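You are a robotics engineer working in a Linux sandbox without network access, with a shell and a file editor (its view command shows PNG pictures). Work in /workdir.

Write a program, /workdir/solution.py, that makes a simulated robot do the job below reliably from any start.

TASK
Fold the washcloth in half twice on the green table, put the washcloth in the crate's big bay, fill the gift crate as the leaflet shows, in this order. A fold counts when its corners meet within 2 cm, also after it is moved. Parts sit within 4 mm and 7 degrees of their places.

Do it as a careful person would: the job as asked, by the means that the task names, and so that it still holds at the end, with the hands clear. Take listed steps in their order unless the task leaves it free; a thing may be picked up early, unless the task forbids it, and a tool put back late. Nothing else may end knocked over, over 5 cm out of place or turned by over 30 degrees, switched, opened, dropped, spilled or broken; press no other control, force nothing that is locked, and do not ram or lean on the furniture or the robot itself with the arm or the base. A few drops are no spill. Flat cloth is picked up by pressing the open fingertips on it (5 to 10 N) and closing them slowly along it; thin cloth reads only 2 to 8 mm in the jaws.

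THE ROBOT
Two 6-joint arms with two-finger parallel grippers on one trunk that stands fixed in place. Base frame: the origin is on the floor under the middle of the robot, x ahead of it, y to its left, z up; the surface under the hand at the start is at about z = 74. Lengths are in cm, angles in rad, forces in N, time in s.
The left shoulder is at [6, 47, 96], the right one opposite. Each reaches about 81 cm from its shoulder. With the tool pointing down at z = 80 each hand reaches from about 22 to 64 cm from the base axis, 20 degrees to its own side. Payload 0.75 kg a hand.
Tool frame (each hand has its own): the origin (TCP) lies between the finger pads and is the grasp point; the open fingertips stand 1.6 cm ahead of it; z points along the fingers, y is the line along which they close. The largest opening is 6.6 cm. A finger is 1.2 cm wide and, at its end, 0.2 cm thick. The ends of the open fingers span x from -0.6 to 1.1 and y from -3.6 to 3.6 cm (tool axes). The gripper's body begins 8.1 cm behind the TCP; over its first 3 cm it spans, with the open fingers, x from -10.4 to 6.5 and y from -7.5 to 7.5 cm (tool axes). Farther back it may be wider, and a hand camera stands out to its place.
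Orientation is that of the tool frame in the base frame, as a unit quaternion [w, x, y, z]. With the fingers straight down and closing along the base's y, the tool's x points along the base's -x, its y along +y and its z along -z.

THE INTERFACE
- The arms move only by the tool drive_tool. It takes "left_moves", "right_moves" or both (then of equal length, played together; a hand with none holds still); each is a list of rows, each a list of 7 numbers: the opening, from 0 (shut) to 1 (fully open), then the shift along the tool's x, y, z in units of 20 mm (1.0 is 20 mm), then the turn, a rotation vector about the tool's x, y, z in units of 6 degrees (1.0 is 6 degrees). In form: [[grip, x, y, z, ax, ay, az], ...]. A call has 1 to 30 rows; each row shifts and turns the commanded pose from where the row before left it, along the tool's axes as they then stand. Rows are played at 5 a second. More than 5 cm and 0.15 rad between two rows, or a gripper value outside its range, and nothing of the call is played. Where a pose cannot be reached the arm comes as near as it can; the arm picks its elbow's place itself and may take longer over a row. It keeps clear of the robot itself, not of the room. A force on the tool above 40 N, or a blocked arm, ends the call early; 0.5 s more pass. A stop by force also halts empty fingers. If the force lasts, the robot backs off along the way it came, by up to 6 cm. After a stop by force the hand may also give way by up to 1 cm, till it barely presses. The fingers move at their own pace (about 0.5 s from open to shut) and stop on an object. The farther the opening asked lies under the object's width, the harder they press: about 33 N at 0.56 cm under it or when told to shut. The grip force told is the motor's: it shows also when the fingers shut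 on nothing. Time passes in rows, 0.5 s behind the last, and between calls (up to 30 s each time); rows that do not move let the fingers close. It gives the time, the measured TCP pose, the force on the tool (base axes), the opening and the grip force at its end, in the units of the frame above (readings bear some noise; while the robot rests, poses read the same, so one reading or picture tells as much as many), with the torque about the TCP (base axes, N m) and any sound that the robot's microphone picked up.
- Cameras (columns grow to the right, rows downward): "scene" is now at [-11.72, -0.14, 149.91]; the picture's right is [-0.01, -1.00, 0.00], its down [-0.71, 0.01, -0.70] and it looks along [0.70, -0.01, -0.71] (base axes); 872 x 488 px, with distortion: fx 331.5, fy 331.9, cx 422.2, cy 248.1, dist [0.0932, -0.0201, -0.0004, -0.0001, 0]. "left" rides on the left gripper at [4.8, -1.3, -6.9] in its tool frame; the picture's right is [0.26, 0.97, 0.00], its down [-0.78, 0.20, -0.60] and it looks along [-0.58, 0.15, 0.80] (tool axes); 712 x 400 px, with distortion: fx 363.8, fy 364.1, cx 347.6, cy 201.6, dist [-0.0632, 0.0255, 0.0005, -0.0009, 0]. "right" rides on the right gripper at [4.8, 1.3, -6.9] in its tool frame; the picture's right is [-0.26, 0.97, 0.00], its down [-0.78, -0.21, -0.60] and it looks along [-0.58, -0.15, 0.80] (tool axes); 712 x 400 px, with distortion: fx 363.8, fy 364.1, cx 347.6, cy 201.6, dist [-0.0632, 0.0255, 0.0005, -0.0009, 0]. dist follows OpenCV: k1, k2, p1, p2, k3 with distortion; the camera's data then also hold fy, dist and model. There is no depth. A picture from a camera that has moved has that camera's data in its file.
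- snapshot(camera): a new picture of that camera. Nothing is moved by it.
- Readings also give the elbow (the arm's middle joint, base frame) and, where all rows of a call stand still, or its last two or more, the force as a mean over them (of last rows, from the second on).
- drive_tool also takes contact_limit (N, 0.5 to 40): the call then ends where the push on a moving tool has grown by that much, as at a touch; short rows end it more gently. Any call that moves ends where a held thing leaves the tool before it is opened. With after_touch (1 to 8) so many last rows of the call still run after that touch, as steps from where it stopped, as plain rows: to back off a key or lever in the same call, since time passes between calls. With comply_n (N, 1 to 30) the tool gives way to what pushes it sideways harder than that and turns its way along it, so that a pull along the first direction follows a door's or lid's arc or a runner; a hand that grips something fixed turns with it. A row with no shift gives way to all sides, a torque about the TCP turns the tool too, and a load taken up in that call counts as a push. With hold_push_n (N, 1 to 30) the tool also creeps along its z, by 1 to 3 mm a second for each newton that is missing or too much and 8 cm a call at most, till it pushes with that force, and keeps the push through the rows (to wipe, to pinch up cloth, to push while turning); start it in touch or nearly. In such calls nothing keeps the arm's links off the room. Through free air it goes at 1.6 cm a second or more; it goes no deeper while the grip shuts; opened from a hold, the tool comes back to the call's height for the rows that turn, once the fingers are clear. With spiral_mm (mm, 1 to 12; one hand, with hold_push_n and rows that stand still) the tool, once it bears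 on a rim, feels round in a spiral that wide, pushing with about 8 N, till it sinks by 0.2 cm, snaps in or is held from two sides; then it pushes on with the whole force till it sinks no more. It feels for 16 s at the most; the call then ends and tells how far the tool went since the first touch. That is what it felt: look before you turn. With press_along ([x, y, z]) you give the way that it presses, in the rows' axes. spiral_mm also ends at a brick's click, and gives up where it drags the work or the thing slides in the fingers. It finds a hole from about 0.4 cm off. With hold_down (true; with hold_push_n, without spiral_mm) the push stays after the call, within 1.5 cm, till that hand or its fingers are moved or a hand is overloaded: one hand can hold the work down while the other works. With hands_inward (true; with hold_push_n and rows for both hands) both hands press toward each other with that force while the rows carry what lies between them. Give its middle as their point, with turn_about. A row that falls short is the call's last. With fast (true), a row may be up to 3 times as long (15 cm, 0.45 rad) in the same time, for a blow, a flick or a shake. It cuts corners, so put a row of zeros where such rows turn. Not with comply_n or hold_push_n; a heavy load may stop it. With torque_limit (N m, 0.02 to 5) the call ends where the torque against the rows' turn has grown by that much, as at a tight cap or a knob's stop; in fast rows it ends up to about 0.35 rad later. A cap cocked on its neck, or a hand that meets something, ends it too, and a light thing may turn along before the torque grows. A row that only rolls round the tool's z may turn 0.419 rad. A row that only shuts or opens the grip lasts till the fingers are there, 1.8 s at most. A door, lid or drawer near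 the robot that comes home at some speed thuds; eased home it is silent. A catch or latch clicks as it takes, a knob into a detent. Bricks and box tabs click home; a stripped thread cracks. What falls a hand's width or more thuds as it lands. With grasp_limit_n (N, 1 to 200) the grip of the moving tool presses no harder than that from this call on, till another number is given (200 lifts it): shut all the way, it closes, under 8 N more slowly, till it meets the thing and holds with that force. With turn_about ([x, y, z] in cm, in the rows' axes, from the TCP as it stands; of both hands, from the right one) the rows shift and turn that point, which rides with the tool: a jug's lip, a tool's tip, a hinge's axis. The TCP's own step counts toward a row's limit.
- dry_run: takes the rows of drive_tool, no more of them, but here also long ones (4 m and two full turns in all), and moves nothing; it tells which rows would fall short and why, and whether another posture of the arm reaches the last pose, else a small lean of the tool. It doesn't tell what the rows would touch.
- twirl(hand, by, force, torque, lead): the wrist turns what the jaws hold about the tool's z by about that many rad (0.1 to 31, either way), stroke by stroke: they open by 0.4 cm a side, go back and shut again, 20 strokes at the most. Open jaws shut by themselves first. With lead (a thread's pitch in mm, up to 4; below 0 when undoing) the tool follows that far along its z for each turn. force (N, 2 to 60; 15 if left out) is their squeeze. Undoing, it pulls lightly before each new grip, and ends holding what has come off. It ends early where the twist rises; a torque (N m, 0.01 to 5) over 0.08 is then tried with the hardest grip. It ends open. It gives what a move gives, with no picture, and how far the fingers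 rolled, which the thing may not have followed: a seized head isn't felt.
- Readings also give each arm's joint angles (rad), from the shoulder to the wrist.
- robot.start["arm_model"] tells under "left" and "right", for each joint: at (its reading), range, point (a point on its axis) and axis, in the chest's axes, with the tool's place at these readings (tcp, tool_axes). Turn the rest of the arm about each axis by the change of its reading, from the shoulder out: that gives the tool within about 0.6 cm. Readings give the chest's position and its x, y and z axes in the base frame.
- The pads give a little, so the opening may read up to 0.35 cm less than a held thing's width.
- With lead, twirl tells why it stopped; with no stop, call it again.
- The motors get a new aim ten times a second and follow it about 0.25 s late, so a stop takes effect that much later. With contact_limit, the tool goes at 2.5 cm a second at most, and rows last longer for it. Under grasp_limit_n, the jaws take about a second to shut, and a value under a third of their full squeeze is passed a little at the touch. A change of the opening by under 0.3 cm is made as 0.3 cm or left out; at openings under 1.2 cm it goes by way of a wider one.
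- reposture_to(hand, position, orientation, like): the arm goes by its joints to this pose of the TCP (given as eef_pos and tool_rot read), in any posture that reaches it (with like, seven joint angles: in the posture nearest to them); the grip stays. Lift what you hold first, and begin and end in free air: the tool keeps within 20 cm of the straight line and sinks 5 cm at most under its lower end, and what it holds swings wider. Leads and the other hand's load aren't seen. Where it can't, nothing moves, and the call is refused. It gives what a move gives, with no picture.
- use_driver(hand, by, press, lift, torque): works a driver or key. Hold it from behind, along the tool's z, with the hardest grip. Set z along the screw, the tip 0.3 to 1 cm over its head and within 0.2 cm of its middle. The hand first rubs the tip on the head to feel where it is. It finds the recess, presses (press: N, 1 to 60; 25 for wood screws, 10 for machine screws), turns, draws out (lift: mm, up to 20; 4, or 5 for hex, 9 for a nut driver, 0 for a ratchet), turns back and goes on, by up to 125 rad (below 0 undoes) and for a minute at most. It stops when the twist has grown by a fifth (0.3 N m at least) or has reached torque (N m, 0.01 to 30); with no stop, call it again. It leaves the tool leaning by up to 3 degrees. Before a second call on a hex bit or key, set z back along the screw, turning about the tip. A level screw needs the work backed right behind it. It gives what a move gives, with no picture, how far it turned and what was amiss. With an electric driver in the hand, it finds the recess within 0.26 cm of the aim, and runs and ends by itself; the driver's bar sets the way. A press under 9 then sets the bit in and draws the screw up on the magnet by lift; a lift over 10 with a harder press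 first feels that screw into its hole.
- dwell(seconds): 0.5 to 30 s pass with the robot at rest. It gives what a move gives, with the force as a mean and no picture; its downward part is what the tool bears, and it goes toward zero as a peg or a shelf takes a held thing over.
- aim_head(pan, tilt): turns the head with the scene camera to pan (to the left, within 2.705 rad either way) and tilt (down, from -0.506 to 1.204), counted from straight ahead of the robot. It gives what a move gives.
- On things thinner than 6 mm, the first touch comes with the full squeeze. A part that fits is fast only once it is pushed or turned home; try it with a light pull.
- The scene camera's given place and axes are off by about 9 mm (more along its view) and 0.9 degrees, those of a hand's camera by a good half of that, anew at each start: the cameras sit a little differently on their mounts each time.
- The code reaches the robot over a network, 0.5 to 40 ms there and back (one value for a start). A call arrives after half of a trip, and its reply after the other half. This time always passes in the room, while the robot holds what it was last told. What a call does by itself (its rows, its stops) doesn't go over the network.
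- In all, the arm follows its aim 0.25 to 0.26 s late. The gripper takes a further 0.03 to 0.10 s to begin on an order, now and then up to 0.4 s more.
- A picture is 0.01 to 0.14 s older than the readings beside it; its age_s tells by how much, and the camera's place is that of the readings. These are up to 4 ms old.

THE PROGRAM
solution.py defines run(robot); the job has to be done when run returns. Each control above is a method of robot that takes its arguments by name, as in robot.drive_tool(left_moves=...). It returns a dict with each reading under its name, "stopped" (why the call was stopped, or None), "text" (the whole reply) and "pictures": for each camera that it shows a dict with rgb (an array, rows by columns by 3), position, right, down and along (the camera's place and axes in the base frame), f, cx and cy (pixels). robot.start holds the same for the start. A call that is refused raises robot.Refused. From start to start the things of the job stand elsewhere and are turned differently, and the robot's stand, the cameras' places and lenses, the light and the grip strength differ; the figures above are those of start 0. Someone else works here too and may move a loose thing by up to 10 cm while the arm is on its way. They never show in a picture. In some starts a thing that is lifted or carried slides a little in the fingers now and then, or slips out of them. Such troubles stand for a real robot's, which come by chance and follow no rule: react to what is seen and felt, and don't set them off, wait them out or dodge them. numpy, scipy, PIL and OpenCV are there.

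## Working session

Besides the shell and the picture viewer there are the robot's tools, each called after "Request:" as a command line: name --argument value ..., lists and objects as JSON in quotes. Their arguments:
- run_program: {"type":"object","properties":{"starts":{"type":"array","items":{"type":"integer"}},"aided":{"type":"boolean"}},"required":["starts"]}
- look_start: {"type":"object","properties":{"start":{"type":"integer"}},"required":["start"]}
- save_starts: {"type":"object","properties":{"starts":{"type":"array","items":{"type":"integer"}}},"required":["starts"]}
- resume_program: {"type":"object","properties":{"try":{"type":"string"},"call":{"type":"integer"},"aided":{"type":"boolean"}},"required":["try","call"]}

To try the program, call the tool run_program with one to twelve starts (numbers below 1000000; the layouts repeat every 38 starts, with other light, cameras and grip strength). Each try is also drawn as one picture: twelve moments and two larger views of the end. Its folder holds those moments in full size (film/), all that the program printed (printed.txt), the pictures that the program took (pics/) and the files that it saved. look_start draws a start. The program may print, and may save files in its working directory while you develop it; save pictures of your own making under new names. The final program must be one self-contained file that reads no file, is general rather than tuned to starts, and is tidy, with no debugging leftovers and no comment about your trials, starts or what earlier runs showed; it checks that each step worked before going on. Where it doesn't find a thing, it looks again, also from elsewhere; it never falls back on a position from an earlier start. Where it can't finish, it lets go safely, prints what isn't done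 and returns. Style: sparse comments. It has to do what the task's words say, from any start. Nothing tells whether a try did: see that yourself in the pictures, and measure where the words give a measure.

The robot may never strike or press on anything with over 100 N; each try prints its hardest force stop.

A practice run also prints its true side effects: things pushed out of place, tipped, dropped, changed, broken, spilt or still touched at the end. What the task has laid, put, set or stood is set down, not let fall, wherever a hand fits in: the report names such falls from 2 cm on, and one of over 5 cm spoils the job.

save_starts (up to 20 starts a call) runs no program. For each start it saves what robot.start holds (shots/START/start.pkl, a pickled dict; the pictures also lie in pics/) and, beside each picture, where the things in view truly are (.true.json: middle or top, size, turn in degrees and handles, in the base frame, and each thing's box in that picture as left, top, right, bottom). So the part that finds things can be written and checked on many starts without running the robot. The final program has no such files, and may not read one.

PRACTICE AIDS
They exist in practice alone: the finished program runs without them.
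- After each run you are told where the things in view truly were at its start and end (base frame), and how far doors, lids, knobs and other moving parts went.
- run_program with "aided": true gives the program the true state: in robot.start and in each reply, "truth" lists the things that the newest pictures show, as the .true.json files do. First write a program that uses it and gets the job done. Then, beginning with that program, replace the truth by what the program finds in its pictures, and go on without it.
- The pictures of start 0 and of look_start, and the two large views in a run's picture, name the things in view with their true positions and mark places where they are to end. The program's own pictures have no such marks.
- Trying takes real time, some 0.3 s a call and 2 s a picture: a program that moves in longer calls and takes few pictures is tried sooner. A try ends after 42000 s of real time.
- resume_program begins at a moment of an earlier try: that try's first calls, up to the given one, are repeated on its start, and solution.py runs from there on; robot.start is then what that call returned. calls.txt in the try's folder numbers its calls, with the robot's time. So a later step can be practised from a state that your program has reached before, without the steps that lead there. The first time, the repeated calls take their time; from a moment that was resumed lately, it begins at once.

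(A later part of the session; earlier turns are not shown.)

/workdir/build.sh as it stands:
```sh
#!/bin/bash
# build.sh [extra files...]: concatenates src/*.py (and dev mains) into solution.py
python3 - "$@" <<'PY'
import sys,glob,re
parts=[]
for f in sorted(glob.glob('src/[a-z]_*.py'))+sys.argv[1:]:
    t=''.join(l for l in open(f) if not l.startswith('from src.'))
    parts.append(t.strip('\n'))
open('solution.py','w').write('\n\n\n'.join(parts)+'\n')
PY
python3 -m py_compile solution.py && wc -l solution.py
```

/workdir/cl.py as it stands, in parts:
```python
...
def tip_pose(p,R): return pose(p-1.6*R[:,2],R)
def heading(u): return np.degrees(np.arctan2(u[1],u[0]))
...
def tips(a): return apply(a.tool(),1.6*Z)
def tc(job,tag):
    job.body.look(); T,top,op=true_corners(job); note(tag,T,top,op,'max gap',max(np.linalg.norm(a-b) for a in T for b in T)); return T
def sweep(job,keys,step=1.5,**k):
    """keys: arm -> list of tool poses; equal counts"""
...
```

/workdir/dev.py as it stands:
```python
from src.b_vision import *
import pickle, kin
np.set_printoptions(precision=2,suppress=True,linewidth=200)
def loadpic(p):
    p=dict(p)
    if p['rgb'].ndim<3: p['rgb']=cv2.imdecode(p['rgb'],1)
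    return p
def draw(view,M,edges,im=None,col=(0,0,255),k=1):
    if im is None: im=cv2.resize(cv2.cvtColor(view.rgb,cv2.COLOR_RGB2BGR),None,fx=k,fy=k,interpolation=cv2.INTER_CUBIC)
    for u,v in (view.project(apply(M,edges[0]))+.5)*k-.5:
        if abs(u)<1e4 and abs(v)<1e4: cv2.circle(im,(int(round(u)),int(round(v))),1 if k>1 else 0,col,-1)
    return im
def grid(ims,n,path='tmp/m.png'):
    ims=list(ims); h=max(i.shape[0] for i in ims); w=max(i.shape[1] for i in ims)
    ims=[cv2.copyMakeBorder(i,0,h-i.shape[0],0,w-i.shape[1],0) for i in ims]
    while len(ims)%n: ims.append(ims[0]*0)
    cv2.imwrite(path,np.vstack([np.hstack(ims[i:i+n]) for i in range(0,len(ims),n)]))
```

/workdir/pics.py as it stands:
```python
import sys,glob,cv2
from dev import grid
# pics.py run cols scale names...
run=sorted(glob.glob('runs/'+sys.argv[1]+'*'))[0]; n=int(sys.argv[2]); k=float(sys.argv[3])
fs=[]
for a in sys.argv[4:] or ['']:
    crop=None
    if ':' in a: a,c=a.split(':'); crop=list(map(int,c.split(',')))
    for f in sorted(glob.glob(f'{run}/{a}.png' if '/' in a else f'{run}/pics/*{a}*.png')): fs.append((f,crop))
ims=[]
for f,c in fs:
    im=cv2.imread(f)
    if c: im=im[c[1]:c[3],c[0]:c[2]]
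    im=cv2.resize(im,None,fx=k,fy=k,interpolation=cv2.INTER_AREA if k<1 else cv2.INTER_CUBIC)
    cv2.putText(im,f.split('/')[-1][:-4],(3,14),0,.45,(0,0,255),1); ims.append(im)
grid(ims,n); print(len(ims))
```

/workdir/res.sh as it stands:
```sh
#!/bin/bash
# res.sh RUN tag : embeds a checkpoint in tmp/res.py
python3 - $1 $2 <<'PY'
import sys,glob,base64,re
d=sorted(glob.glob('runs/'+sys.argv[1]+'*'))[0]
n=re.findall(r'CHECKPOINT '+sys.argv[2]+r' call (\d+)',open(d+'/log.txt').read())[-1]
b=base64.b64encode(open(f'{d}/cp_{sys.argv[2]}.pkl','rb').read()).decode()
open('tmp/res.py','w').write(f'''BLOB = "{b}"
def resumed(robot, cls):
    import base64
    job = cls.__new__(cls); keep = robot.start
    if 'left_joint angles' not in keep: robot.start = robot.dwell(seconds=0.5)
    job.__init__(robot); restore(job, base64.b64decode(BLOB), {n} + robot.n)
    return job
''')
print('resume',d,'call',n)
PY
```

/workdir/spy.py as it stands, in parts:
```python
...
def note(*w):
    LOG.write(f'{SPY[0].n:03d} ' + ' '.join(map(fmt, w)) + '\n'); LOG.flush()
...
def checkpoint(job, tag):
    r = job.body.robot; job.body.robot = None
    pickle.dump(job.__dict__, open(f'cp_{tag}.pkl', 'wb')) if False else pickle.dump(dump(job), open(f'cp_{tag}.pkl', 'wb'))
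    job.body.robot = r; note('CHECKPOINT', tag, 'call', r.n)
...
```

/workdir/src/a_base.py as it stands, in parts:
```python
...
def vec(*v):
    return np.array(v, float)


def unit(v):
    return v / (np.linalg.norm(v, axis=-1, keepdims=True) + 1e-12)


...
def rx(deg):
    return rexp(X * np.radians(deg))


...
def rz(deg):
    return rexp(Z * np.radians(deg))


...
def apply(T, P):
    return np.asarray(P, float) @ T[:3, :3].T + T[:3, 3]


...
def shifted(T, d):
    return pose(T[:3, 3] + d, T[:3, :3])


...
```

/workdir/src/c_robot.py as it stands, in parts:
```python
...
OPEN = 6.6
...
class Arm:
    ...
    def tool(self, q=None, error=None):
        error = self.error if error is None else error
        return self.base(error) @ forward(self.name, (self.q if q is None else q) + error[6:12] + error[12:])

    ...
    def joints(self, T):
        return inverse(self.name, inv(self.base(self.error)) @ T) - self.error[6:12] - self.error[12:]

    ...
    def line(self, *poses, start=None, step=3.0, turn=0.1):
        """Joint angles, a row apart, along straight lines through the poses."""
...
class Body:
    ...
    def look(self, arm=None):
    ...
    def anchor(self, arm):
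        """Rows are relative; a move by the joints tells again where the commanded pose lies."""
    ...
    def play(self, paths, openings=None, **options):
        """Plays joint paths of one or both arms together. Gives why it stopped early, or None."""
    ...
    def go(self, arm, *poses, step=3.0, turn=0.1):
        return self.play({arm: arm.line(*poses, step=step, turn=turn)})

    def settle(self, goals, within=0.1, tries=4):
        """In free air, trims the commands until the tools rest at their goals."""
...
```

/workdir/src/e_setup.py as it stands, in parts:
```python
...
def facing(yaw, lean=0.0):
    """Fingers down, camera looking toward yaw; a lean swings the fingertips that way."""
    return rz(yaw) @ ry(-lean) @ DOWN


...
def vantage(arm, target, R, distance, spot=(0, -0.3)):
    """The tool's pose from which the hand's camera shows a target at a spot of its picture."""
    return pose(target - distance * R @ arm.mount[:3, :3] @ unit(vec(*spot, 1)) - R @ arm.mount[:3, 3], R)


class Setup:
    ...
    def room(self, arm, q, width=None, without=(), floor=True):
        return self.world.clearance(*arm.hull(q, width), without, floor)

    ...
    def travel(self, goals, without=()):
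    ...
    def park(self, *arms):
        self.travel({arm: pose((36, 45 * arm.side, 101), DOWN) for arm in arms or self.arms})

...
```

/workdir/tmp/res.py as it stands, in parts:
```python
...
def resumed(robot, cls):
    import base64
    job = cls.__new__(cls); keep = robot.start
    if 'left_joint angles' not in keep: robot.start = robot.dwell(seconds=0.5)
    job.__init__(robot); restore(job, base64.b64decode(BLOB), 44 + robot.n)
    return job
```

```bash
cd /workdir; cat src/b_vision.py
```

```text
from src.a_base import *


# Pictures and edge fitting

PAINT = {
    "table": ((112, 156, 135),) * 2,
    "wood": ((208, 180, 135), (128, 96, 58)),
    "rack": ((165, 132, 95), (100, 76, 50)),
    "purple": ((118, 76, 116), (68, 38, 64)),
    "card": ((225, 222, 212), (165, 160, 150)),
    "brass": ((190, 150, 45), (105, 80, 22)),
    "cloth": ((222, 196, 62), (170, 145, 40)),
    "orange": ((235, 140, 55), (170, 90, 25)),
    "blue": ((75, 120, 200), (35, 70, 140)),
    "pink": ((232, 150, 190), (165, 95, 125)),
    "green": ((80, 165, 95), (42, 105, 55)),
    "white": ((232, 236, 238), (165, 170, 168)),
    "black": ((62, 66, 72), (28, 31, 33)),
    "finger": ((30, 32, 32),) * 2,
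}


# Log red/green, log blue/green, and the range of log brightness, all against the table's colour
TONES = (("table", 0, 0, -0.9, 0.4), ("cloth", 0.41, -0.87, -1.2, 0.5), ("cloth", 0.36, -0.6, -0.8, 0.5),
         ("wood", 0.46, -0.23, -1.0, 0.5), ("orange", 0.78, -0.75, -0.9, 0.3), ("orange", 0.66, -0.34, 0, 0.4),
         ("blue", -0.3, 0.57, -0.9, 0.1), ("pink", 0.65, 0.28, -0.35, 0.6), ("purple", 0.62, 0.33, -1.6, -0.45),
         ("green", -0.31, -0.35, -1.0, 0.1), ("white", 0.24, 0.1, -0.05, 0.9), ("black", 0.2, 0.15, -2.5, -0.6))


def tones(img):
    log = np.log(img + 2)
    return np.stack([log[..., 0] - log[..., 1], log[..., 2] - log[..., 1], log.mean(-1)], -1)


class View:
    """One picture with its lens; points are in the camera's own frame."""

    def __init__(self, picture):
        self.rgb = np.ascontiguousarray(picture["rgb"][..., :3])
        self.h, self.w = self.rgb.shape[:2]
        self.f = vec(picture["f"], picture.get("fy", picture["f"]))
        self.c = vec(picture["cx"], picture["cy"]) - 0.5
        self.dist = np.array(picture.get("dist", np.zeros(5)), float)
        U, _, V = np.linalg.svd(np.array([picture["right"], picture["down"], picture["along"]], float).T)
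        self.told = pose(picture["position"], U @ V)
        self.img = self.rgb.astype(np.float32)
        self.free = np.ones((self.h, self.w), bool)
        self.label = self.arm = None

    def table_tone(self):
        """The table's colour, from the part of it within reach, and how much of that shows."""
        P = np.stack(np.meshgrid(np.arange(28, 85.0), np.arange(-55, 45.0), [TABLE]), -1).reshape(-1, 3)
        C = apply(inv(self.told), P)
        uv = self.project(C)
        tone = tones(self.sample(uv[self.sees(uv) & (C[:, 2] > 2)], cv2.blur(self.img, (3, 3))))
        middle = vec(-0.3, -0.14, 4.8)
        for width in (0.17, 0.1, 0.06):
            m = (np.abs(tone - middle) < (width, width, 0.7)).all(1)
            middle = np.median(tone[m], 0) if m.any() else middle
        return middle, m.sum()

    def sort_colours(self, table):
        tone = tones(cv2.GaussianBlur(self.img, (0, 0), 0.8)) - table.astype(np.float32)
        gap = np.array([np.hypot(np.hypot(tone[..., 0] - a, tone[..., 1] - b),
                                 0.5 * (tone[..., 2] - np.clip(tone[..., 2], low, high)))
                        for _, a, b, low, high in TONES])
        self.label = np.where((gap.min(0) < 0.25) & self.free, gap.argmin(0), -1)

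    def shows(self, camera, P, *paints):
        """For points in the base frame: 1 where the picture has one of the paints."""
        C = apply(inv(camera), P)
        uv = self.project(C)
        return self.sample(uv, self.mask(*paints).astype(np.float32)) * (self.sees(uv, 0) & (C[..., 2] > 1))

    def mask(self, *paints):
        return np.isin(self.label, [i for i, tone in enumerate(TONES) if tone[0] in paints])

    def project(self, P):
        P = np.asarray(P, float)
        n = P[..., :2] / np.maximum(P[..., 2:], 1e-3)
        r2 = np.minimum((n * n).sum(-1), 3.0)
        k1, k2, p1, p2, k3 = self.dist
        x, y = np.clip(n[..., 0], -2, 2), np.clip(n[..., 1], -2, 2)
        skew = np.stack([2 * p1 * x * y + p2 * (r2 + 2 * x * x), p1 * (r2 + 2 * y * y) + 2 * p2 * x * y], -1)
        return (n * (1 + r2 * (k1 + r2 * (k2 + r2 * k3)))[..., None] + skew) * self.f + self.c

    def rays(self, uv):
        uv = np.asarray(uv, float)
        d = np.concatenate([(uv - self.c) / self.f, np.ones(uv.shape[:-1] + (1,))], -1)
        for _ in range(8):
            d[..., :2] += 0.9 * (uv - self.project(d)) / self.f
        return unit(d)

    def sees(self, uv, margin=3):
        u, v = uv[..., 0], uv[..., 1]
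        inside = (u > margin) & (v > margin) & (u < self.w - 1 - margin) & (v < self.h - 1 - margin)
        return inside & self.free[np.clip(v, 0, self.h - 1).astype(int), np.clip(u, 0, self.w - 1).astype(int)]

    def sample(self, uv, img=None):
        img = self.img if img is None else img
        flat = np.asarray(uv, np.float32).reshape(-1, 2)
        n = len(flat)
        grid = np.zeros((-(-max(n, 1) // 512) * 512, 2), np.float32)
        grid[:n] = flat
        out = cv2.remap(img, grid.reshape(-1, 512, 2), None, cv2.INTER_LINEAR, borderMode=cv2.BORDER_REPLICATE)
        return out.reshape((-1,) + img.shape[2:])[:n].reshape(uv.shape[:-1] + img.shape[2:])


class Shape:
    """Boxes (x0, x1, y0, y1, z0, z1, paint) and upright cylinders (radius, z0, z1, paint)."""

    def __init__(self, boxes=(), tubes=(), step=0.5):
        self.boxes, self.tubes = list(boxes), list(tubes)
        P, D = [np.zeros((0, 3))], [np.zeros((0, 3))]
        for box in self.boxes:
            span = np.reshape(box[:6], (3, 2)).astype(float)
            for a in range(3):
                length = span[a, 1] - span[a, 0]
                n = max(1, int(round(length / step)))
                for u in span[(a + 1) % 3]:
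                    for v in span[(a + 2) % 3]:
                        p = np.zeros((n, 3))
                        p[:, a] = span[a, 0] + (np.arange(n) + 0.5) * length / n
                        p[:, (a + 1) % 3], p[:, (a + 2) % 3] = u, v
                        P.append(p)
                        D.append(np.tile(np.eye(3)[a], (n, 1)))
        for r, z0, z1, _ in self.tubes:
            a = np.linspace(0, 2 * np.pi, int(2 * np.pi * r / step) + 1)[1:]
            for z in (z0, z1):
                P.append(np.c_[r * np.cos(a), r * np.sin(a), np.full(len(a), z)])
                D.append(np.c_[-np.sin(a), np.cos(a), 0 * a])
        self.P, self.D, self.step = np.vstack(P), np.vstack(D), step
        self.middle = (self.P.min(0) + self.P.max(0)) / 2
        self.radius = np.linalg.norm(self.P - self.middle, axis=1).max()

    def edges(self, eye):
        P, D = [self.P], [self.D]
        for r, z0, z1, _ in self.tubes:
            d = np.hypot(eye[0], eye[1])
            z = np.arange(z0 + self.step / 2, z1, self.step)
            for s in (-1, 1) if d > r else ():
                a = np.arctan2(eye[1], eye[0]) + s * np.arccos(r / d)
                P.append(np.c_[np.full(len(z), r * np.cos(a)), np.full(len(z), r * np.sin(a)), z])
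                D.append(np.tile(Z, (len(z), 1)))
        return np.vstack(P), np.vstack(D)

    def distance(self, P):
        """Signed distance from each point to the nearest solid."""
        gaps = [np.abs(P - np.reshape(b[:6], (3, 2)).mean(1)) - np.ptp(np.reshape(b[:6], (3, 2)), axis=1) / 2
                for b in self.boxes]
        gaps += [np.c_[np.hypot(P[:, 0], P[:, 1]) - r, np.abs(P[:, 2] - (z0 + z1) / 2) - (z1 - z0) / 2]
                 for r, z0, z1, _ in self.tubes]
        return np.min([np.linalg.norm(np.maximum(g, 0), axis=1) + np.minimum(g.max(1), 0) for g in gaps], 0)

    def hits(self, o, d):
        """Yields depth, face axis and paint of each solid along the rays."""
        d = np.where(np.abs(d) < 1e-9, 1e-9, d)
        for box in self.boxes:
            a, b = (np.array(box[0:6:2]) - o) / d, (np.array(box[1:6:2]) - o) / d
            near = np.minimum(a, b)
            t = near.max(1)
            yield np.where((t < np.maximum(a, b).min(1)) & (t > 0), t, np.inf), near.argmax(1), box[6]
        for r, z0, z1, paint in self.tubes:
            A, B = (d[:, :2] ** 2).sum(1), d[:, :2] @ o[:2]
            disc = B * B - A * (o[:2] @ o[:2] - r * r)
            root = np.sqrt(np.maximum(disc, 0))
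            a, b = (z0 - o[2]) / d[:, 2], (z1 - o[2]) / d[:, 2]
            side, cap = (-B - root) / A, np.minimum(a, b)
            t = np.maximum(side, cap)
            hit = (disc > 0) & (t > 0) & (t < np.minimum((root - B) / A, np.maximum(a, b)))
            yield np.where(hit, t, np.inf), np.where(cap > side, 2, 0), paint


def cast(camera, rays, scene):
    """Depth, expected colour and index of the thing that each ray meets first."""
    down = (rays @ camera[:3, :3].T)[:, 2]
    depth = np.where(down < -1e-3, (TABLE - camera[2, 3]) / np.minimum(down, -1e-3), 1e3) + 0.02
    colour = np.tile(vec(*PAINT["table"][0]), (len(rays), 1))
    index = np.full(len(rays), -1)
    for k, (shape, T) in enumerate(scene):
        M = inv(T) @ camera
        for t, axis, paint in shape.hits(M[:3, 3], rays @ M[:3, :3].T):
            m = t < depth
            depth[m], index[m] = t[m], k
            colour[m] = np.array(PAINT[paint])[(axis[m] != 2).astype(int)]
    return depth, colour, index


def image_normals(view, P, D):
    uv = view.project(P)
    t = unit(view.project(P + 0.01 * D) - uv)
    return uv, np.stack([-t[:, 1], t[:, 0]], -1)


def visible_edges(view, camera, shape, T, others=(), margin=3):
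    """Edge points of a shape that should show, with the colour step across each."""
    M = inv(camera) @ T
    P, D = shape.edges(inv(M)[:3, 3])
    C = apply(M, P)
    uv, n = image_normals(view, C, D @ M[:3, :3].T)
    m = (C[:, 2] > 2) & (view.sees(uv, margin) | (margin < 0)) & (apply(T, P)[:, 2] > TABLE + 0.7)
    P, D, C, uv, n = P[m], D[m], C[m], uv[m], n[m]
    scene = [(shape, T), *others]
    (d0, c0, i0), (d1, c1, i1) = (cast(camera, view.rays(uv + s * 0.4 * n), scene) for s in (-1, 1))
    far = np.linalg.norm(C, axis=1)
    slack = 0.25 + 0.015 * far
    own = ((i0 == 0) & (np.abs(d0 - far) < slack)) | ((i1 == 0) & (np.abs(d1 - far) < slack))
    m = own & (np.minimum(d0, d1) > far - slack) & (np.linalg.norm(c1 - c0, axis=1) > 25)
    return P[m], D[m], (c1 - c0)[m]


def find_steps(view, uv, n, step, reach):
    """Offset along each normal to the expected colour step, and how clear it is."""
    s = np.arange(-reach - 2, reach + 2.01, 0.5)
    line = uv[:, None] + s[:, None] * n[:, None]
    t = np.stack([n[:, 1], -n[:, 0]], -1)[:, None]
    profile = sum(view.sample(line + k * t) for k in (-2, -1, 0, 1, 2)) / 5
    slope = profile[:, 3:] + profile[:, 2:-1] - profile[:, 1:-2] - profile[:, :-3]
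    s = (s[1:-2] + s[2:-1]) / 2
    size = np.linalg.norm(step, axis=1)
    along = np.einsum("ijk,ik->ij", slope, step / size[:, None])
    g = (along - 0.5 * np.sqrt(np.maximum((slope ** 2).sum(-1) - along ** 2, 0))) / size[:, None]
    peak = (g[:, 1:-1] >= g[:, :-2]) & (g[:, 1:-1] > g[:, 2:])
    merit = np.where(peak, np.minimum(g[:, 1:-1], 0.6) * np.exp(-0.7 * (s[1:-1] / reach) ** 2), -1)
    i, k = np.arange(len(uv)), merit.argmax(1) + 1
    a, b, c = along[i, k - 1], along[i, k], along[i, k + 1]
    offset = s[k] + 0.5 * np.clip(0.5 * (a - c) / np.minimum(a - 2 * b + c, -1e-6), -1, 1)
    good = (merit.max(1) > 0) & view.sees(uv + offset[:, None] * n)
    return offset, np.where(good, np.clip((g[i, k] - 0.06) / 0.25, 0, 1), 0)


def edge_terms(view, M, edges, reach):
    """Pixel offsets of the edges, their weights, and their slopes against a twist of the shape."""
    P, D, step = edges
    R = M[:3, :3]
    C = apply(M, P)
    uv, n = image_normals(view, C, D @ R.T)
    offset, clear = find_steps(view, uv, n, step, reach)
    G = np.stack([((view.project(C + 0.01 * R[:, a]) - uv) * n).sum(1) * 100 for a in range(3)], -1)
    return offset, clear, np.c_[G, np.cross(P, G)]


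def fit_edges(view, M, edges, cov, reaches=(8, 5, 3, 2, 2), expected=None):
    """Refines a shape's pose M in the camera; cov is the doubt about the expected pose, in the shape's frame.
    Gives the pose, the information that the picture holds on it and the share of edges found."""
    start, prior = M if expected is None else expected, np.linalg.inv(cov)
    info, share = np.zeros((6, 6)), 0.0
    if len(edges[0]) < 6:
        return M, info, share
    for reach in reaches:
        offset, clear, J = edge_terms(view, M, edges, reach)
        x0, x = untwist(inv(start) @ M), np.zeros(6)
        for scale in (reach / 2, reach / 4, reach / 4):
            w = clear / (1 + ((offset - J @ x) / scale) ** 2) ** 2 / (0.35 * reach) ** 2
            info = (J * w[:, None]).T @ J
            x = np.linalg.solve(info + prior, J.T @ (w * offset) - prior @ x0)
        M = M @ twist(x)
        share = np.mean((clear > 0.15) & (np.abs(offset - J @ x) < 1.0))
    return M, info, share


def search_edges(view, M, edges, cov, count=6):
    """Poses within cov at which the picture shows most of the expected colour steps."""
    rng = np.random.default_rng(0)
    pick = rng.permutation(len(edges[0]))[:160]
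    P, D, step = (e[pick] for e in edges)
    _, n = image_normals(view, apply(M, P), D @ M[:3, :3].T)
    step = unit(step).astype(np.float32)
    root = np.linalg.cholesky(cov)
    spread = np.median(np.std([view.project(apply(M @ twist(root @ z), P)) for z in rng.normal(size=(20, 6))], 0))
    zs = rng.normal(size=(2500, 6)) * 1.2
    for blur, width in ((spread / 5, 0.3), (spread / 9, 0.15), (spread / 16, 0.07), (spread / 25, 0)):
        blur = max(blur, 1.0)
        soft = cv2.GaussianBlur(view.img, (0, 0), blur * 0.7)
        x = zs @ root.T
        C = np.einsum("kij,nj->kni", Rotation.from_rotvec(x[:, 3:]).as_matrix(), P) + x[:, None, :3]
        uv = view.project(apply(M, C))
        g = view.sample(uv + blur * n, soft) - view.sample(uv - blur * n, soft)
        along = (g * step).sum(-1)
        match = np.clip(along - 0.5 * np.sqrt(np.maximum((g * g).sum(-1) - along ** 2, 0)), -15, 40) / 40
        score = (match * view.sees(uv)).mean(1) - 0.002 * (zs * zs).sum(1)
        zs = zs[np.argsort(-score)]
        if width:
            zs = np.vstack([zs[:40], np.repeat(zs[:40], 25, 0) + width * rng.normal(size=(1000, 6))])
    keep = [zs[0]]
    for z in zs[1:200]:
        if len(keep) < count and min(np.linalg.norm(z - k) for k in keep) > 0.8:
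            keep.append(z)
    return [M @ twist(root @ z) for z in keep]


def match_shape(view, shape, T, expected, cov, others=()):
    """Fits a shape that stands at T and is expected, with doubt cov, at a pose in the camera."""
    def edges(M):
        return visible_edges(view, T @ inv(M), shape, T, others)

    first = edges(expected)
    if len(first[0]) < 12:
        return expected, np.zeros((6, 6)), 0.0
    best = fit_edges(view, expected, first, cov)
    if best[2] < 0.8:
        for M in search_edges(view, expected, first, cov):
            best = max(best, fit_edges(view, M, edges(M), cov, expected=expected), key=lambda fit: fit[2])
    return fit_edges(view, best[0], edges(best[0]), cov, (3, 2, 2), expected)
```

```bash
cd /workdir; cut -c1-250 runs/018_start5/log.txt | tail -42; cut -c1-250 runs/024_start5/log.txt
```

```text
021 outline [[ 31.63  14.75] [ 31.65 -14.81] [ 61.1  -14.5 ] [ 61.63  14.43]] true [[ 31.6  14.8  74.3] [ 31.6 -14.6  74.3] [ 60.8 -14.4  74.4] [ 61.4  14.6  74.3]] 75.60 0.99
021 room (3.00 1.96)
025 down (([0.15 0.13 0.07] [-1.6  0.3  3.4]) ([0.02 0.02 0.11] [ 0.6 -0.9  0.6]))
026 push (([ 0.21  0.06 -0.01] [-3.4  2.7  9.1]) ([ 0.1   0.1  -0.12] [-3.9 -4.3 10.5]))
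027 shut (([ 0.28 -0.07  0.03] [-0.5 -0.2  7.6] 0.39) ([ 0.08  0.21 -0.1 ] [-1.2 -2.2  9.5] 0.39))
028 up (([-0.04  0.11  1.84] [ 0.2 -0.9 -2.9] 0.39) ([-0.16 -0.04  1.8 ] [ 2.   1.7 -2.4] 0.39))
031 sweep (0 0) None (([49.91 11.3  88.65] 0.39) ([ 49.94 -11.21  88.69] 0.35))
032 hang [[ 49.5  14.7  75.1] [ 49.7 -14.5  75.2] [ 52.  -14.6  75.7] [ 53.   14.8  75.4]] 90.00 0.13 max gap 29.49
033 sweep (0 0) None (([41.52 11.36 85.64] 0.39) ([ 41.52 -11.25  85.67] 0.35))
034 touch [[ 47.1  14.8  74.3] [ 46.2 -15.   74.3] [ 47.  -14.8  74.7] [ 48.   14.8  74.7]] 86.90 0.25 max gap 29.86
036 sweep (0 0) None (([31.4  11.28 75.57] 0.39) ([ 31.12 -11.21  75.4 ] 0.35))
037 laid [[ 44.7  14.4  74.3] [ 43.3 -15.2  74.4] [ 43.7 -15.   75. ] [ 45.2  14.5  74.9]] 76.70 0.50 max gap 29.76
044 fold1 [[ 44.7  14.4  74.3] [ 43.4 -15.2  74.4] [ 43.8 -15.1  75. ] [ 45.2  14.5  74.9]] 75.30 0.52 max gap 29.76
044 CHECKPOINT fold1 call 44
044 room (3.00)
049 down (([-0.12  0.13  0.19] [ 0.5 -0.4  3.3]))
050 push (([-0.05  0.2  -0.03] [-1.6 -2.8  8.1]))
051 shut (([-0.01  0.38 -0.03] [0.1 0.2 8.1] 0.86))
052 up (([0.01 0.06 1.87] [ 2.8  4.6 -3.1] 0.82))
054 pinched [[ 44.2  13.2  74.3] [ 43.1 -13.9  74.4] [ 43.3 -13.3  74.9] [ 44.7  13.3  74.9]] 78.40 0.44 max gap 27.25
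056 sweep (0) None (([37.17 -0.44 88.27] 0.82))
057 hang [[43.8  1.2 74.3] [44.6 -1.6 74.5] [45.1 -3.  77. ] [44.2  2.  74.5]] 89.90 0.10 max gap 5.66
059 sweep (0) None (([50.05 -4.11 88.56] 0.78))
060 hang [[48.   1.5 74.3] [49.9  1.8 74.3] [52.4  2.4 76.5] [47.2  1.7 74.3]] 90.00 0.10 max gap 5.69
062 sweep (0) None (([41.46 -3.92 85.33] 0.78))
063 touch [[48.4  1.9 74.3] [49.   2.1 74.6] [46.9  3.6 75.6] [46.9  1.9 74.3]] 86.70 0.16 max gap 2.77
065 sweep (0) None (([31.51 -3.92 75.67] 0.78))
066 laid [[45.8  1.4 74.4] [46.2  1.5 74.8] [44.1  3.2 76. ] [44.5  1.7 74.3]] 78.80 0.27 max gap 2.96
067 CHECKPOINT laid2 call 67
070 fold2 [[45.8  1.4 74.4] [46.2  1.5 74.8] [44.2  3.2 76. ] [44.5  1.7 74.3]] 78.70 0.27 max gap 2.89
070 CHECKPOINT fold2 call 70
045 start [[ 44.7  14.4  74.3] [ 43.4 -15.2  74.4] [ 43.8 -15.1  75. ] [ 45.2  14.5  74.9]] 75.30 0.52 max gap 29.76
045 yaw -1.56
045 apart 2.56 10.41 [42.21  0.06] [31.81  0.35]
047 sweep (0 0) None (([41.94  0.06 77.08] 4.95) ([31.67  0.21 77.53] 4.99))
047 room (3.00 3.00)
052 down (([-0.05  0.09  0.22] [-0.8 -2.1  3. ]) ([ 0.07 -0.01 -0.01] [-0.9  3.5  3.5]))
053 push (([ 0.06  0.2  -0.1 ] [-5.9 -7.7  9. ]) ([ 0.27 -0.28 -0.11] [-1.6  4.8  6.1]))
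054 shut (([ 0.04  0.38 -0.14] [3.  2.5 9.4] 0.94) ([ 0.74 -0.8  -0.11] [-2.2  1.4  9.2] 1.29))
055 up (([0.08 0.06 1.9 ] [ 2.3  5.2 -3.2] 0.94) ([0.66 0.05 1.55] [-0.2 -1.6 -2.5] 0.86))
058 pinched [[ 44.7  12.3  74.3] [ 44.9 -13.1  74.4] [ 45.3 -12.6  74.9] [ 45.1  12.4  74.9]] 78.40 0.44 max gap 25.51
059 sweep (0 0) None (([32.    0.25 90.7 ] 0.86) ([41.87  0.27 90.51] 0.94))
060 hang [[45.3  0.2 78.5] [43.2 -0.9 75.2] [44.3 -1.7 77.5] [45.9  1.  79.4]] 92.10 0.11 max gap 5.34
060 CHECKPOINT hang call 60
061 sweep (0 0) None (([32.47  8.69 89.74] 0.82) ([42.24  7.25 89.79] 0.94))
062 hang [[45.8  7.9 77.8] [43.9  7.6 74.4] [44.9  6.6 76.5] [46.9  8.5 79.2]] 91.40 0.10 max gap 5.73
063 sweep (0 0) None (([32.62 -0.12 85.25] 0.82) ([42.35 -1.65 85.13] 0.94))
064 touch [[46.2  3.7 74.6] [43.7  6.5 74.3] [45.1  2.6 74.3] [47.2  3.3 75.4]] 86.80 0.15 max gap 4.87
065 sweep (1 0) None (([32.79 -8.99 76.45] 0.82) ([42.58 -9.79 76.05] 0.94))
066 laid [[46.4  2.1 75.1] [43.8  4.7 74.3] [45.3  1.  74.3] [47.2  1.6 75.5]] 77.70 0.26 max gap 4.75
068 open [[46.4  2.1 75.1] [43.9  4.7 74.3] [45.3  1.  74.3] [47.3  1.6 75.5]] 77.40 0.28 max gap 4.75
068 CHECKPOINT fold2 call 68
```

View /workdir/start0/pics/000_scene.png

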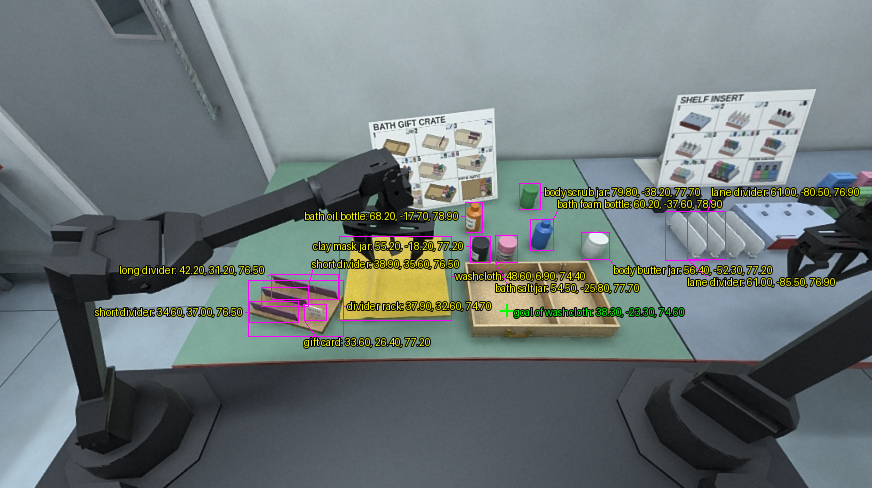

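```bash
cd /workdir
cat > m14.py <<'E'
@guarded
def run(robot):
    job=resumed(robot,Setup); b=job.body; w=job.world; L,R=job.arms
    T=tc(job,'start'); o=5.0; edge=4.5
    t=unit(T[0]+T[3]-T[1]-T[2])*(1,1,0); u=np.cross(t,Z); yaw=heading(u)
    a=(T[1]+T[2])/2*(1,1,0)-edge*u; e=(T[0]+T[3])/2*(1,1,0)-edge*u; n=np.linalg.norm(e-a); note('len',n,yaw)
    def F(s,h,lean): return tip_pose(a+s*t+Z*(74+h),rz(yaw)@rx(lean)@facing(0,5))
    R.opening=o; s0=-0.55+o/2
    G=F(s0,0.3,4); note('room',job.room(R,R.joints(G),floor=False))
    job.travel({R:F(s0+1,3,4)}); b.go(R,F(s0,2,4)); b.settle({R:F(s0,2,4)},.2); b.look(R)
    b.play({R:R.line(G,step=.6)}); note('down',tips(R)-apply(G,1.6*Z),R.force)
    b.play({R:[R.aim]*4},hold_push_n=7); note('push',tips(R)-apply(G,1.6*Z),R.force); b.look(R)
    b.play({R:[R.joints(F(s0+k*(o-.9)/2,.3+.1*k,4+4*k)) for k in np.linspace(0,.5,6)[1:]]},{R:np.linspace(o,o/2+.45,6)[1:]},hold_push_n=7); b.look(R); note('half',tips(R)-a,R.force,R.width)
    b.play({R:[R.joints(F(s0+k*(o-.9)/2,.3+.1*k,4+4*k)) for k in np.r_[np.linspace(.5,1,6)[1:],1]]},{R:np.r_[np.linspace(o/2+.45,.9,6)[1:],0]},hold_push_n=7); b.look(R); note('shut',tips(R)-a,R.force,R.width)
    b.play({R:R.line(shifted(R.tool(),2.5*Z+t),step=1)}); b.anchor(R); b.look(R); tc(job,'up'); note(R.width)
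    checkpoint(job,'up')
    s1=o-.55; end=n-s1
    sweep(job,{R:[F(s1+3,6,10),F(n/2,9,15),F(end-4,6,22),F(end,2.6,25)]}); b.look(R); tc(job,'over')
    checkpoint(job,'over')
    k=np.linspace(0,1,5)[1:]; lean=np.radians(25)
    b.play({R:[R.joints(F(end+i*2.05*np.cos(lean),2.6+i*2.05*np.sin(lean),25)) for i in k]},{R:.9+4.1*k}); b.look(R); tc(job,'open')
    s=end+2.05*np.cos(lean); h=2.6+2.05*np.sin(lean)
    sweep(job,{R:[F(s+3,h-.3,30)]},1); b.look(R); tc(job,'sweep')
    sweep(job,{R:[F(s+6,h,33),F(s+6,h+4,33)]},1); b.look(R); tc(job,'sweep')
    job.park(R); tc(job,'fold2'); checkpoint(job,'fold2')
    job.travel({L:vantage(L,e+u*2+Z*75,facing(-70,15),20)}); b.look(L)
E
./res.sh 018 fold1; ./build.sh spy.py tmp/res.py cl.py m14.py
```

```text
resume runs/018_start5 call 44
1146 solution.py
```

Request:
resume_program --try "runs/018_start5" --call 44 --aided true

```text
start 5: the program ran to its end; ended at 92 s after 34 calls; force stops 0; side effects: none; picture: runs/025_start5/film.png
truly, at the start (base frame, cm): washcloth middle [46.5, 0.1, 74.4], its own corners [[31.6, 14.8, 74.3], [31.6, -14.6, 74.3], [60.8, -14.4, 74.4], [61.4, 14.6, 74.3]], 99% lying open; green table top [65.5, -8.0, 74.0], turned -90.0 degrees; crate's big bay top [38.3, -28.3, 74.6], turned -90.0 degrees; long divider middle [40.1, 31.7, 76.5], turned -64.0 degrees; short divider middle [34.6, 32.6, 76.5], turned -64.0 degrees; short divider middle [30.6, 30.7, 76.5], turned -64.0 degrees; gift card middle [37.2, 22.3, 77.2], turned -64.0 degrees; bath oil bottle middle [67.8, -32.3, 78.9], turned -82.0 degrees; bath foam bottle middle [69.7, -42.9, 78.9], turned 36.0 degrees; bath salt jar middle [53.9, -19.5, 77.7], turned -65.0 degrees; body scrub jar middle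 [54.1, -43.2, 77.7], turned 61.0 degrees; body butter jar middle [64.9, -18.2, 77.2], turned -180.0 degrees; clay mask jar middle [53.9, -28.8, 77.2], turned -22.0 degrees; divider rack middle [36.0, 29.8, 74.7], turned -64.0 degrees; gift crate middle [38.0, -35.0, 76.6], turned -90.0 degrees
truly, at the end (base frame, cm): washcloth middle [38.0, 8.3, 75.4], its own corners [[44.3, 15.1, 74.3], [44.3, 14.4, 76.1], [44.5, 17.1, 75.4], [44.9, 15.2, 74.9]], 27% lying open; green table top [65.5, -8.0, 74.0], turned -90.0 degrees; crate's big bay top [38.3, -28.3, 74.6], turned -90.0 degrees; long divider middle [40.1, 31.7, 76.5], turned -64.0 degrees; short divider middle [34.6, 32.6, 76.5], turned -64.0 degrees; short divider middle [30.6, 30.7, 76.5], turned -64.0 degrees; gift card middle [37.2, 22.3, 77.2], turned -64.0 degrees; bath oil bottle middle [67.8, -32.3, 78.9], turned -82.0 degrees; bath foam bottle middle [69.7, -42.9, 78.9], turned 36.0 degrees; bath salt jar middle [53.9, -19.5, 77.7], turned -65.0 degrees; body scrub jar middle [54.1, -43.2, 77.7], turned 61.0 degrees; body butter jar middle [64.9, -18.2, 77.2], turned -180.0 degrees; clay mask jar middle [53.9, -28.8, 77.2], turned -22.0 degrees; divider rack middle [36.0, 29.8, 74.7], turned -64.0 degrees; gift crate middle [38.0, -35.0, 76.6], turned -90.0 degrees; gift leaflet middle [81.0, 2.7, 87.3], turned -92.0 degrees
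```

```bash
cd /workdir; cut -c1-220 runs/025_start5/log.txt; python3 pics.py 025 3 0.62 right left
```

```text
045 start [[ 44.7  14.4  74.3] [ 43.4 -15.2  74.4] [ 43.8 -15.1  75. ] [ 45.2  14.5  74.9]] 75.30 0.52 max gap 29.76
045 len 29.63 -2.61
045 room -0.17
051 down [0.01 0.26 0.23] [-1.6  0.1  2.3]
052 push [ 0.06  0.35 -0.08] [-3.3 -4.2  9.4]
055 half [ 0.51  3.49 74.27] [-1.3 -2.7  6.9] 2.96
057 shut [ 0.35  4.69 74.45] [-1.9 -1.4  7.1] 0.86
061 up [[ 44.7  14.4  74.3] [ 40.4 -11.9  75.6] [ 41.7 -12.3  76.9] [ 45.2  14.4  74.9]] 78.10 0.46 max gap 27.00
061 0.82
061 CHECKPOINT up call 61
062 sweep (0) None (([40.04 10.15 76.73] 0.78))
064 over [[44.3 15.1 74.3] [41.4  7.8 76.4] [43.3  7.6 77.2] [44.9 15.2 75. ]] 79.40 0.25 max gap 8.30
064 CHECKPOINT over call 64
067 open [[44.3 15.1 74.3] [44.3 14.4 76.1] [44.5 17.1 75.3] [44.9 15.2 74.9]] 79.80 0.27 max gap 2.82
068 sweep (3) fell short (([41.3  15.99 86.13] 4.99))
070 sweep [[44.3 15.1 74.3] [44.3 14.4 76.1] [44.5 17.1 75.4] [44.9 15.2 74.9]] 79.80 0.27 max gap 2.80
071 sweep (14) fell short (([40.15 17.52 91.25] 4.99))
073 sweep [[44.3 15.1 74.3] [44.3 14.4 76.1] [44.5 17.1 75.4] [44.9 15.2 74.9]] 79.80 0.27 max gap 2.80
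076 fold2 [[44.3 15.1 74.3] [44.3 14.4 76.1] [44.5 17.1 75.4] [44.9 15.2 74.9]] 79.80 0.27 max gap 2.80
076 CHECKPOINT fold2 call 76
10
```

View /workdir/tmp/m.png

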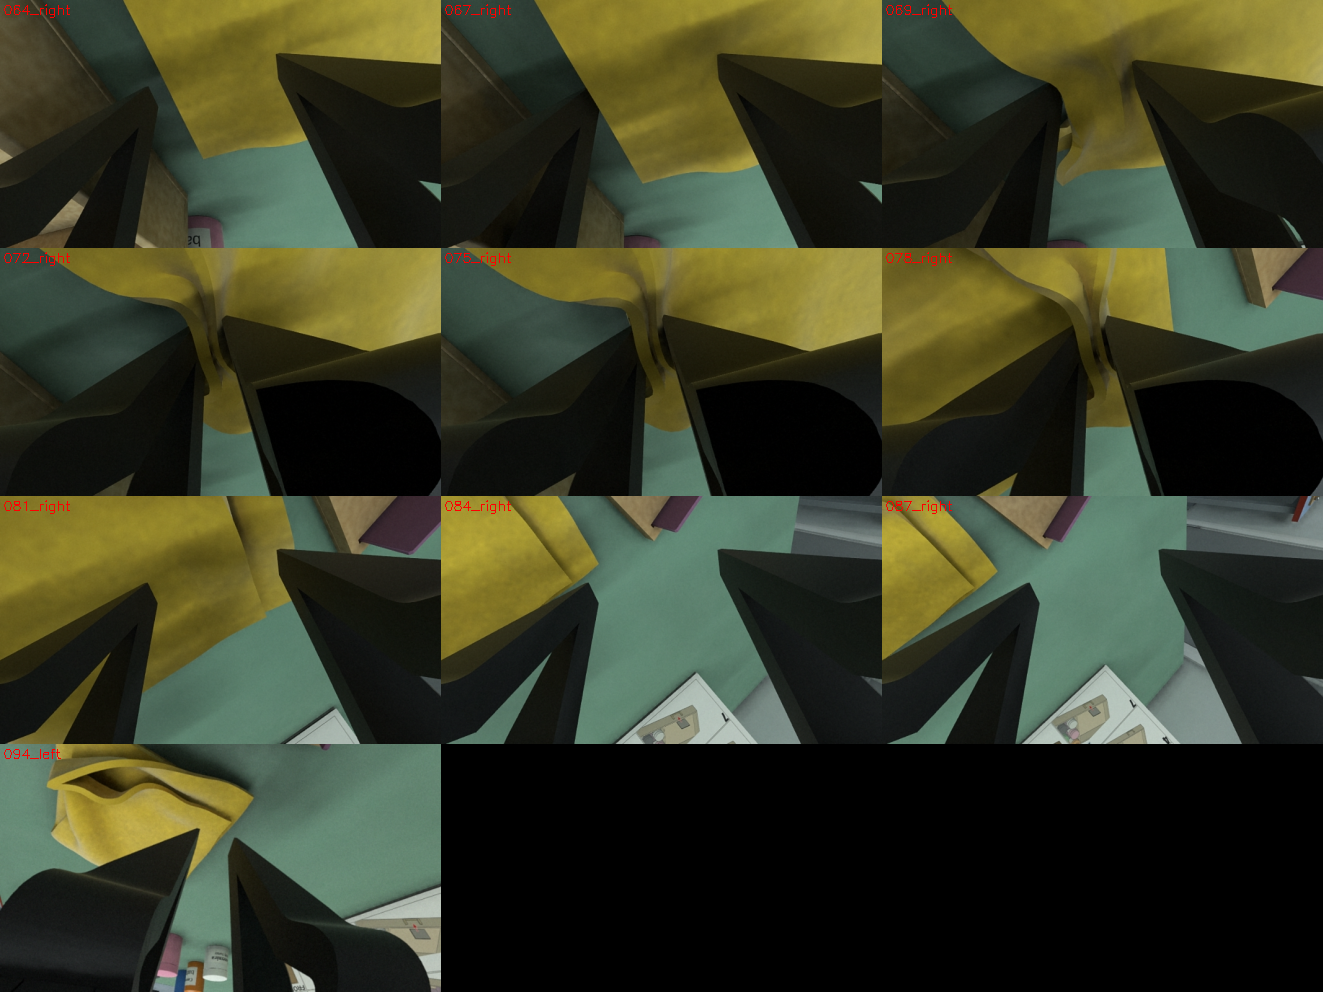

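```bash
cd /workdir; ls runs/025_start5/pics runs/025_start5/film | tr '\n' ' '; python3 pics.py 025 2 2.2 094_left:40,0,440,250 084_right:0,0,400,250; cp tmp/m.png tmp/a.png; python3 pics.py 025 3 2.6 076_scene:300,190,470,330 079_scene:300,190,470,330 091_scene:300,190,470,330;  python3 -c "
import cv2,numpy as np
from dev import grid
grid([cv2.imread('tmp/a.png'),cv2.imread('tmp/m.png')],1)"
```

```text
runs/025_start5/film: 00_60s.png 01_60s.png 02_60s.png 03_65s.png 04_71s.png 05_74s.png 06_80s.png 07_81s.png 08_85s.png 09_90s.png 10_90s.png 11_92s.png  runs/025_start5/pics: 057_scene.json 057_scene.png 058_scene.json 058_scene.png 064_right.json 064_right.png 067_right.json 067_right.png 069_right.json 069_right.png 072_right.json 072_right.png 075_right.json 075_right.png 076_scene.json 076_scene.png 078_right.json 078_right.png 079_scene.json 079_scene.png 081_right.json 081_right.png 082_scene.json 082_scene.png 084_right.json 084_right.png 085_scene.json 085_scene.png 087_right.json 087_right.png 088_scene.json 088_scene.png 092_scene.json 092_scene.png 094_left.json 094_left.png 2
2
```

View /workdir/tmp/m.png

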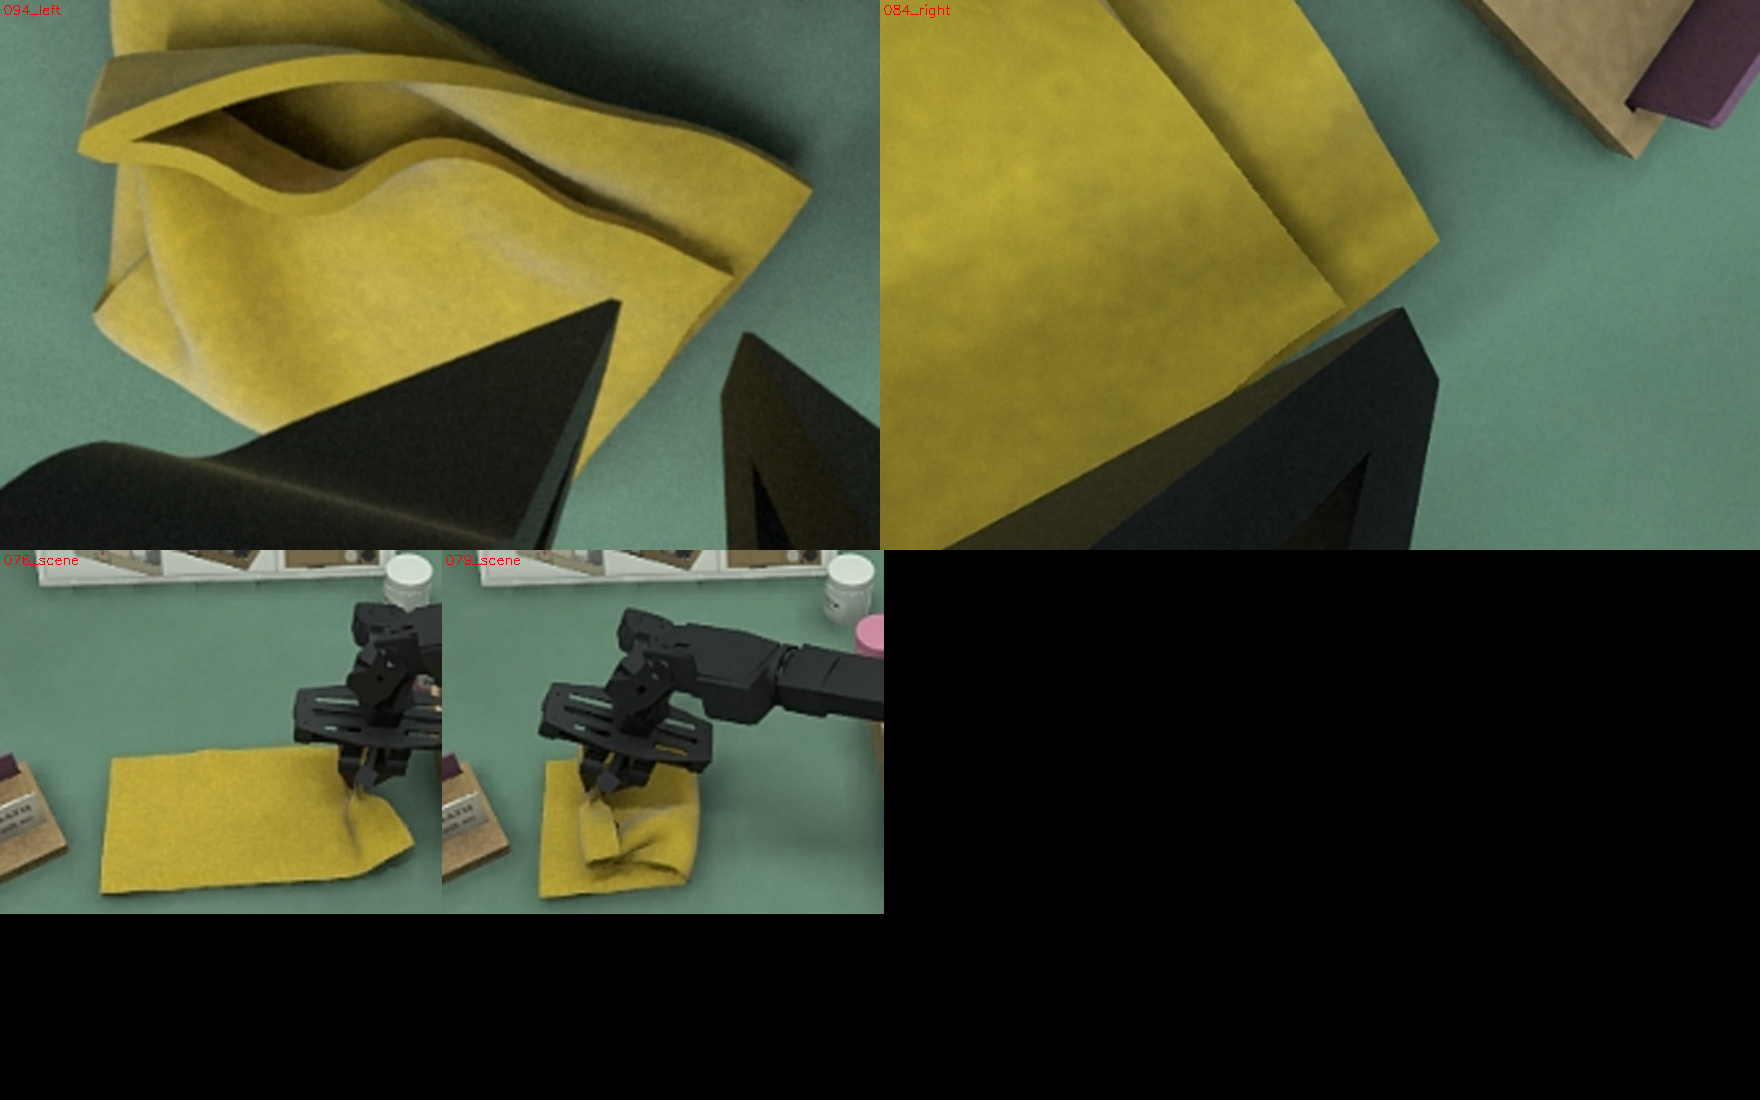

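```bash
cd /workdir
cat > m15.py <<'E'
def press(job,a,p,R,w,z0=80,z1=75.2,push=7):
    b=job.body; a.opening=w
    job.travel({a:tip_pose(vec(*p,z0),R)})
    b.play({a:a.line(tip_pose(vec(*p,z1),R),step=1.5)}); f=a.force
    b.play({a:[a.aim]*4},hold_push_n=push); note('press',f,tips(a),a.force)
    b.play({a:a.line(tip_pose(vec(*p,z0+1.5),R),step=2)}); b.anchor(a)
@guarded
def run(robot):
    job=resumed(robot,Setup); b=job.body; w=job.world; L,R=job.arms
    def view(): job.travel({L:vantage(L,vec(38,8,75),facing(-90,25),24,(0,-.25))}); b.look(L)
    job.park(L)
    press(job,R,(41,2.5),facing(90,8),6); tc(job,'p1')
    press(job,R,(33.5,2.5),facing(90,8),6); tc(job,'p2')
    job.park(R); view()
    checkpoint(job,'pressed')
    L.opening=0; F=facing(0,0)
    job.travel({L:tip_pose(vec(43,18.4,79),F)}); b.go(L,tip_pose(vec(43,18.4,74.5),F),step=1.5)
    b.go(L,tip_pose(vec(43,14.6,74.5),F),step=.7); tc(job,'pushed')
    b.go(L,tip_pose(vec(43,17.5,74.6),F),tip_pose(vec(43,17.5,81),F),step=1.5); tc(job,'free')
    L.opening=OPEN; view()
E
./res.sh 025 fold2; ./build.sh spy.py tmp/res.py cl.py m15.py; tail -3 runs/025_start5/calls.txt | cut -c1-150
```

```text
resume runs/025_start5 call 76
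1140 solution.py
76 89.8 s snapshot
77 92.5 s drive_tool
78 92.5 s snapshot
```

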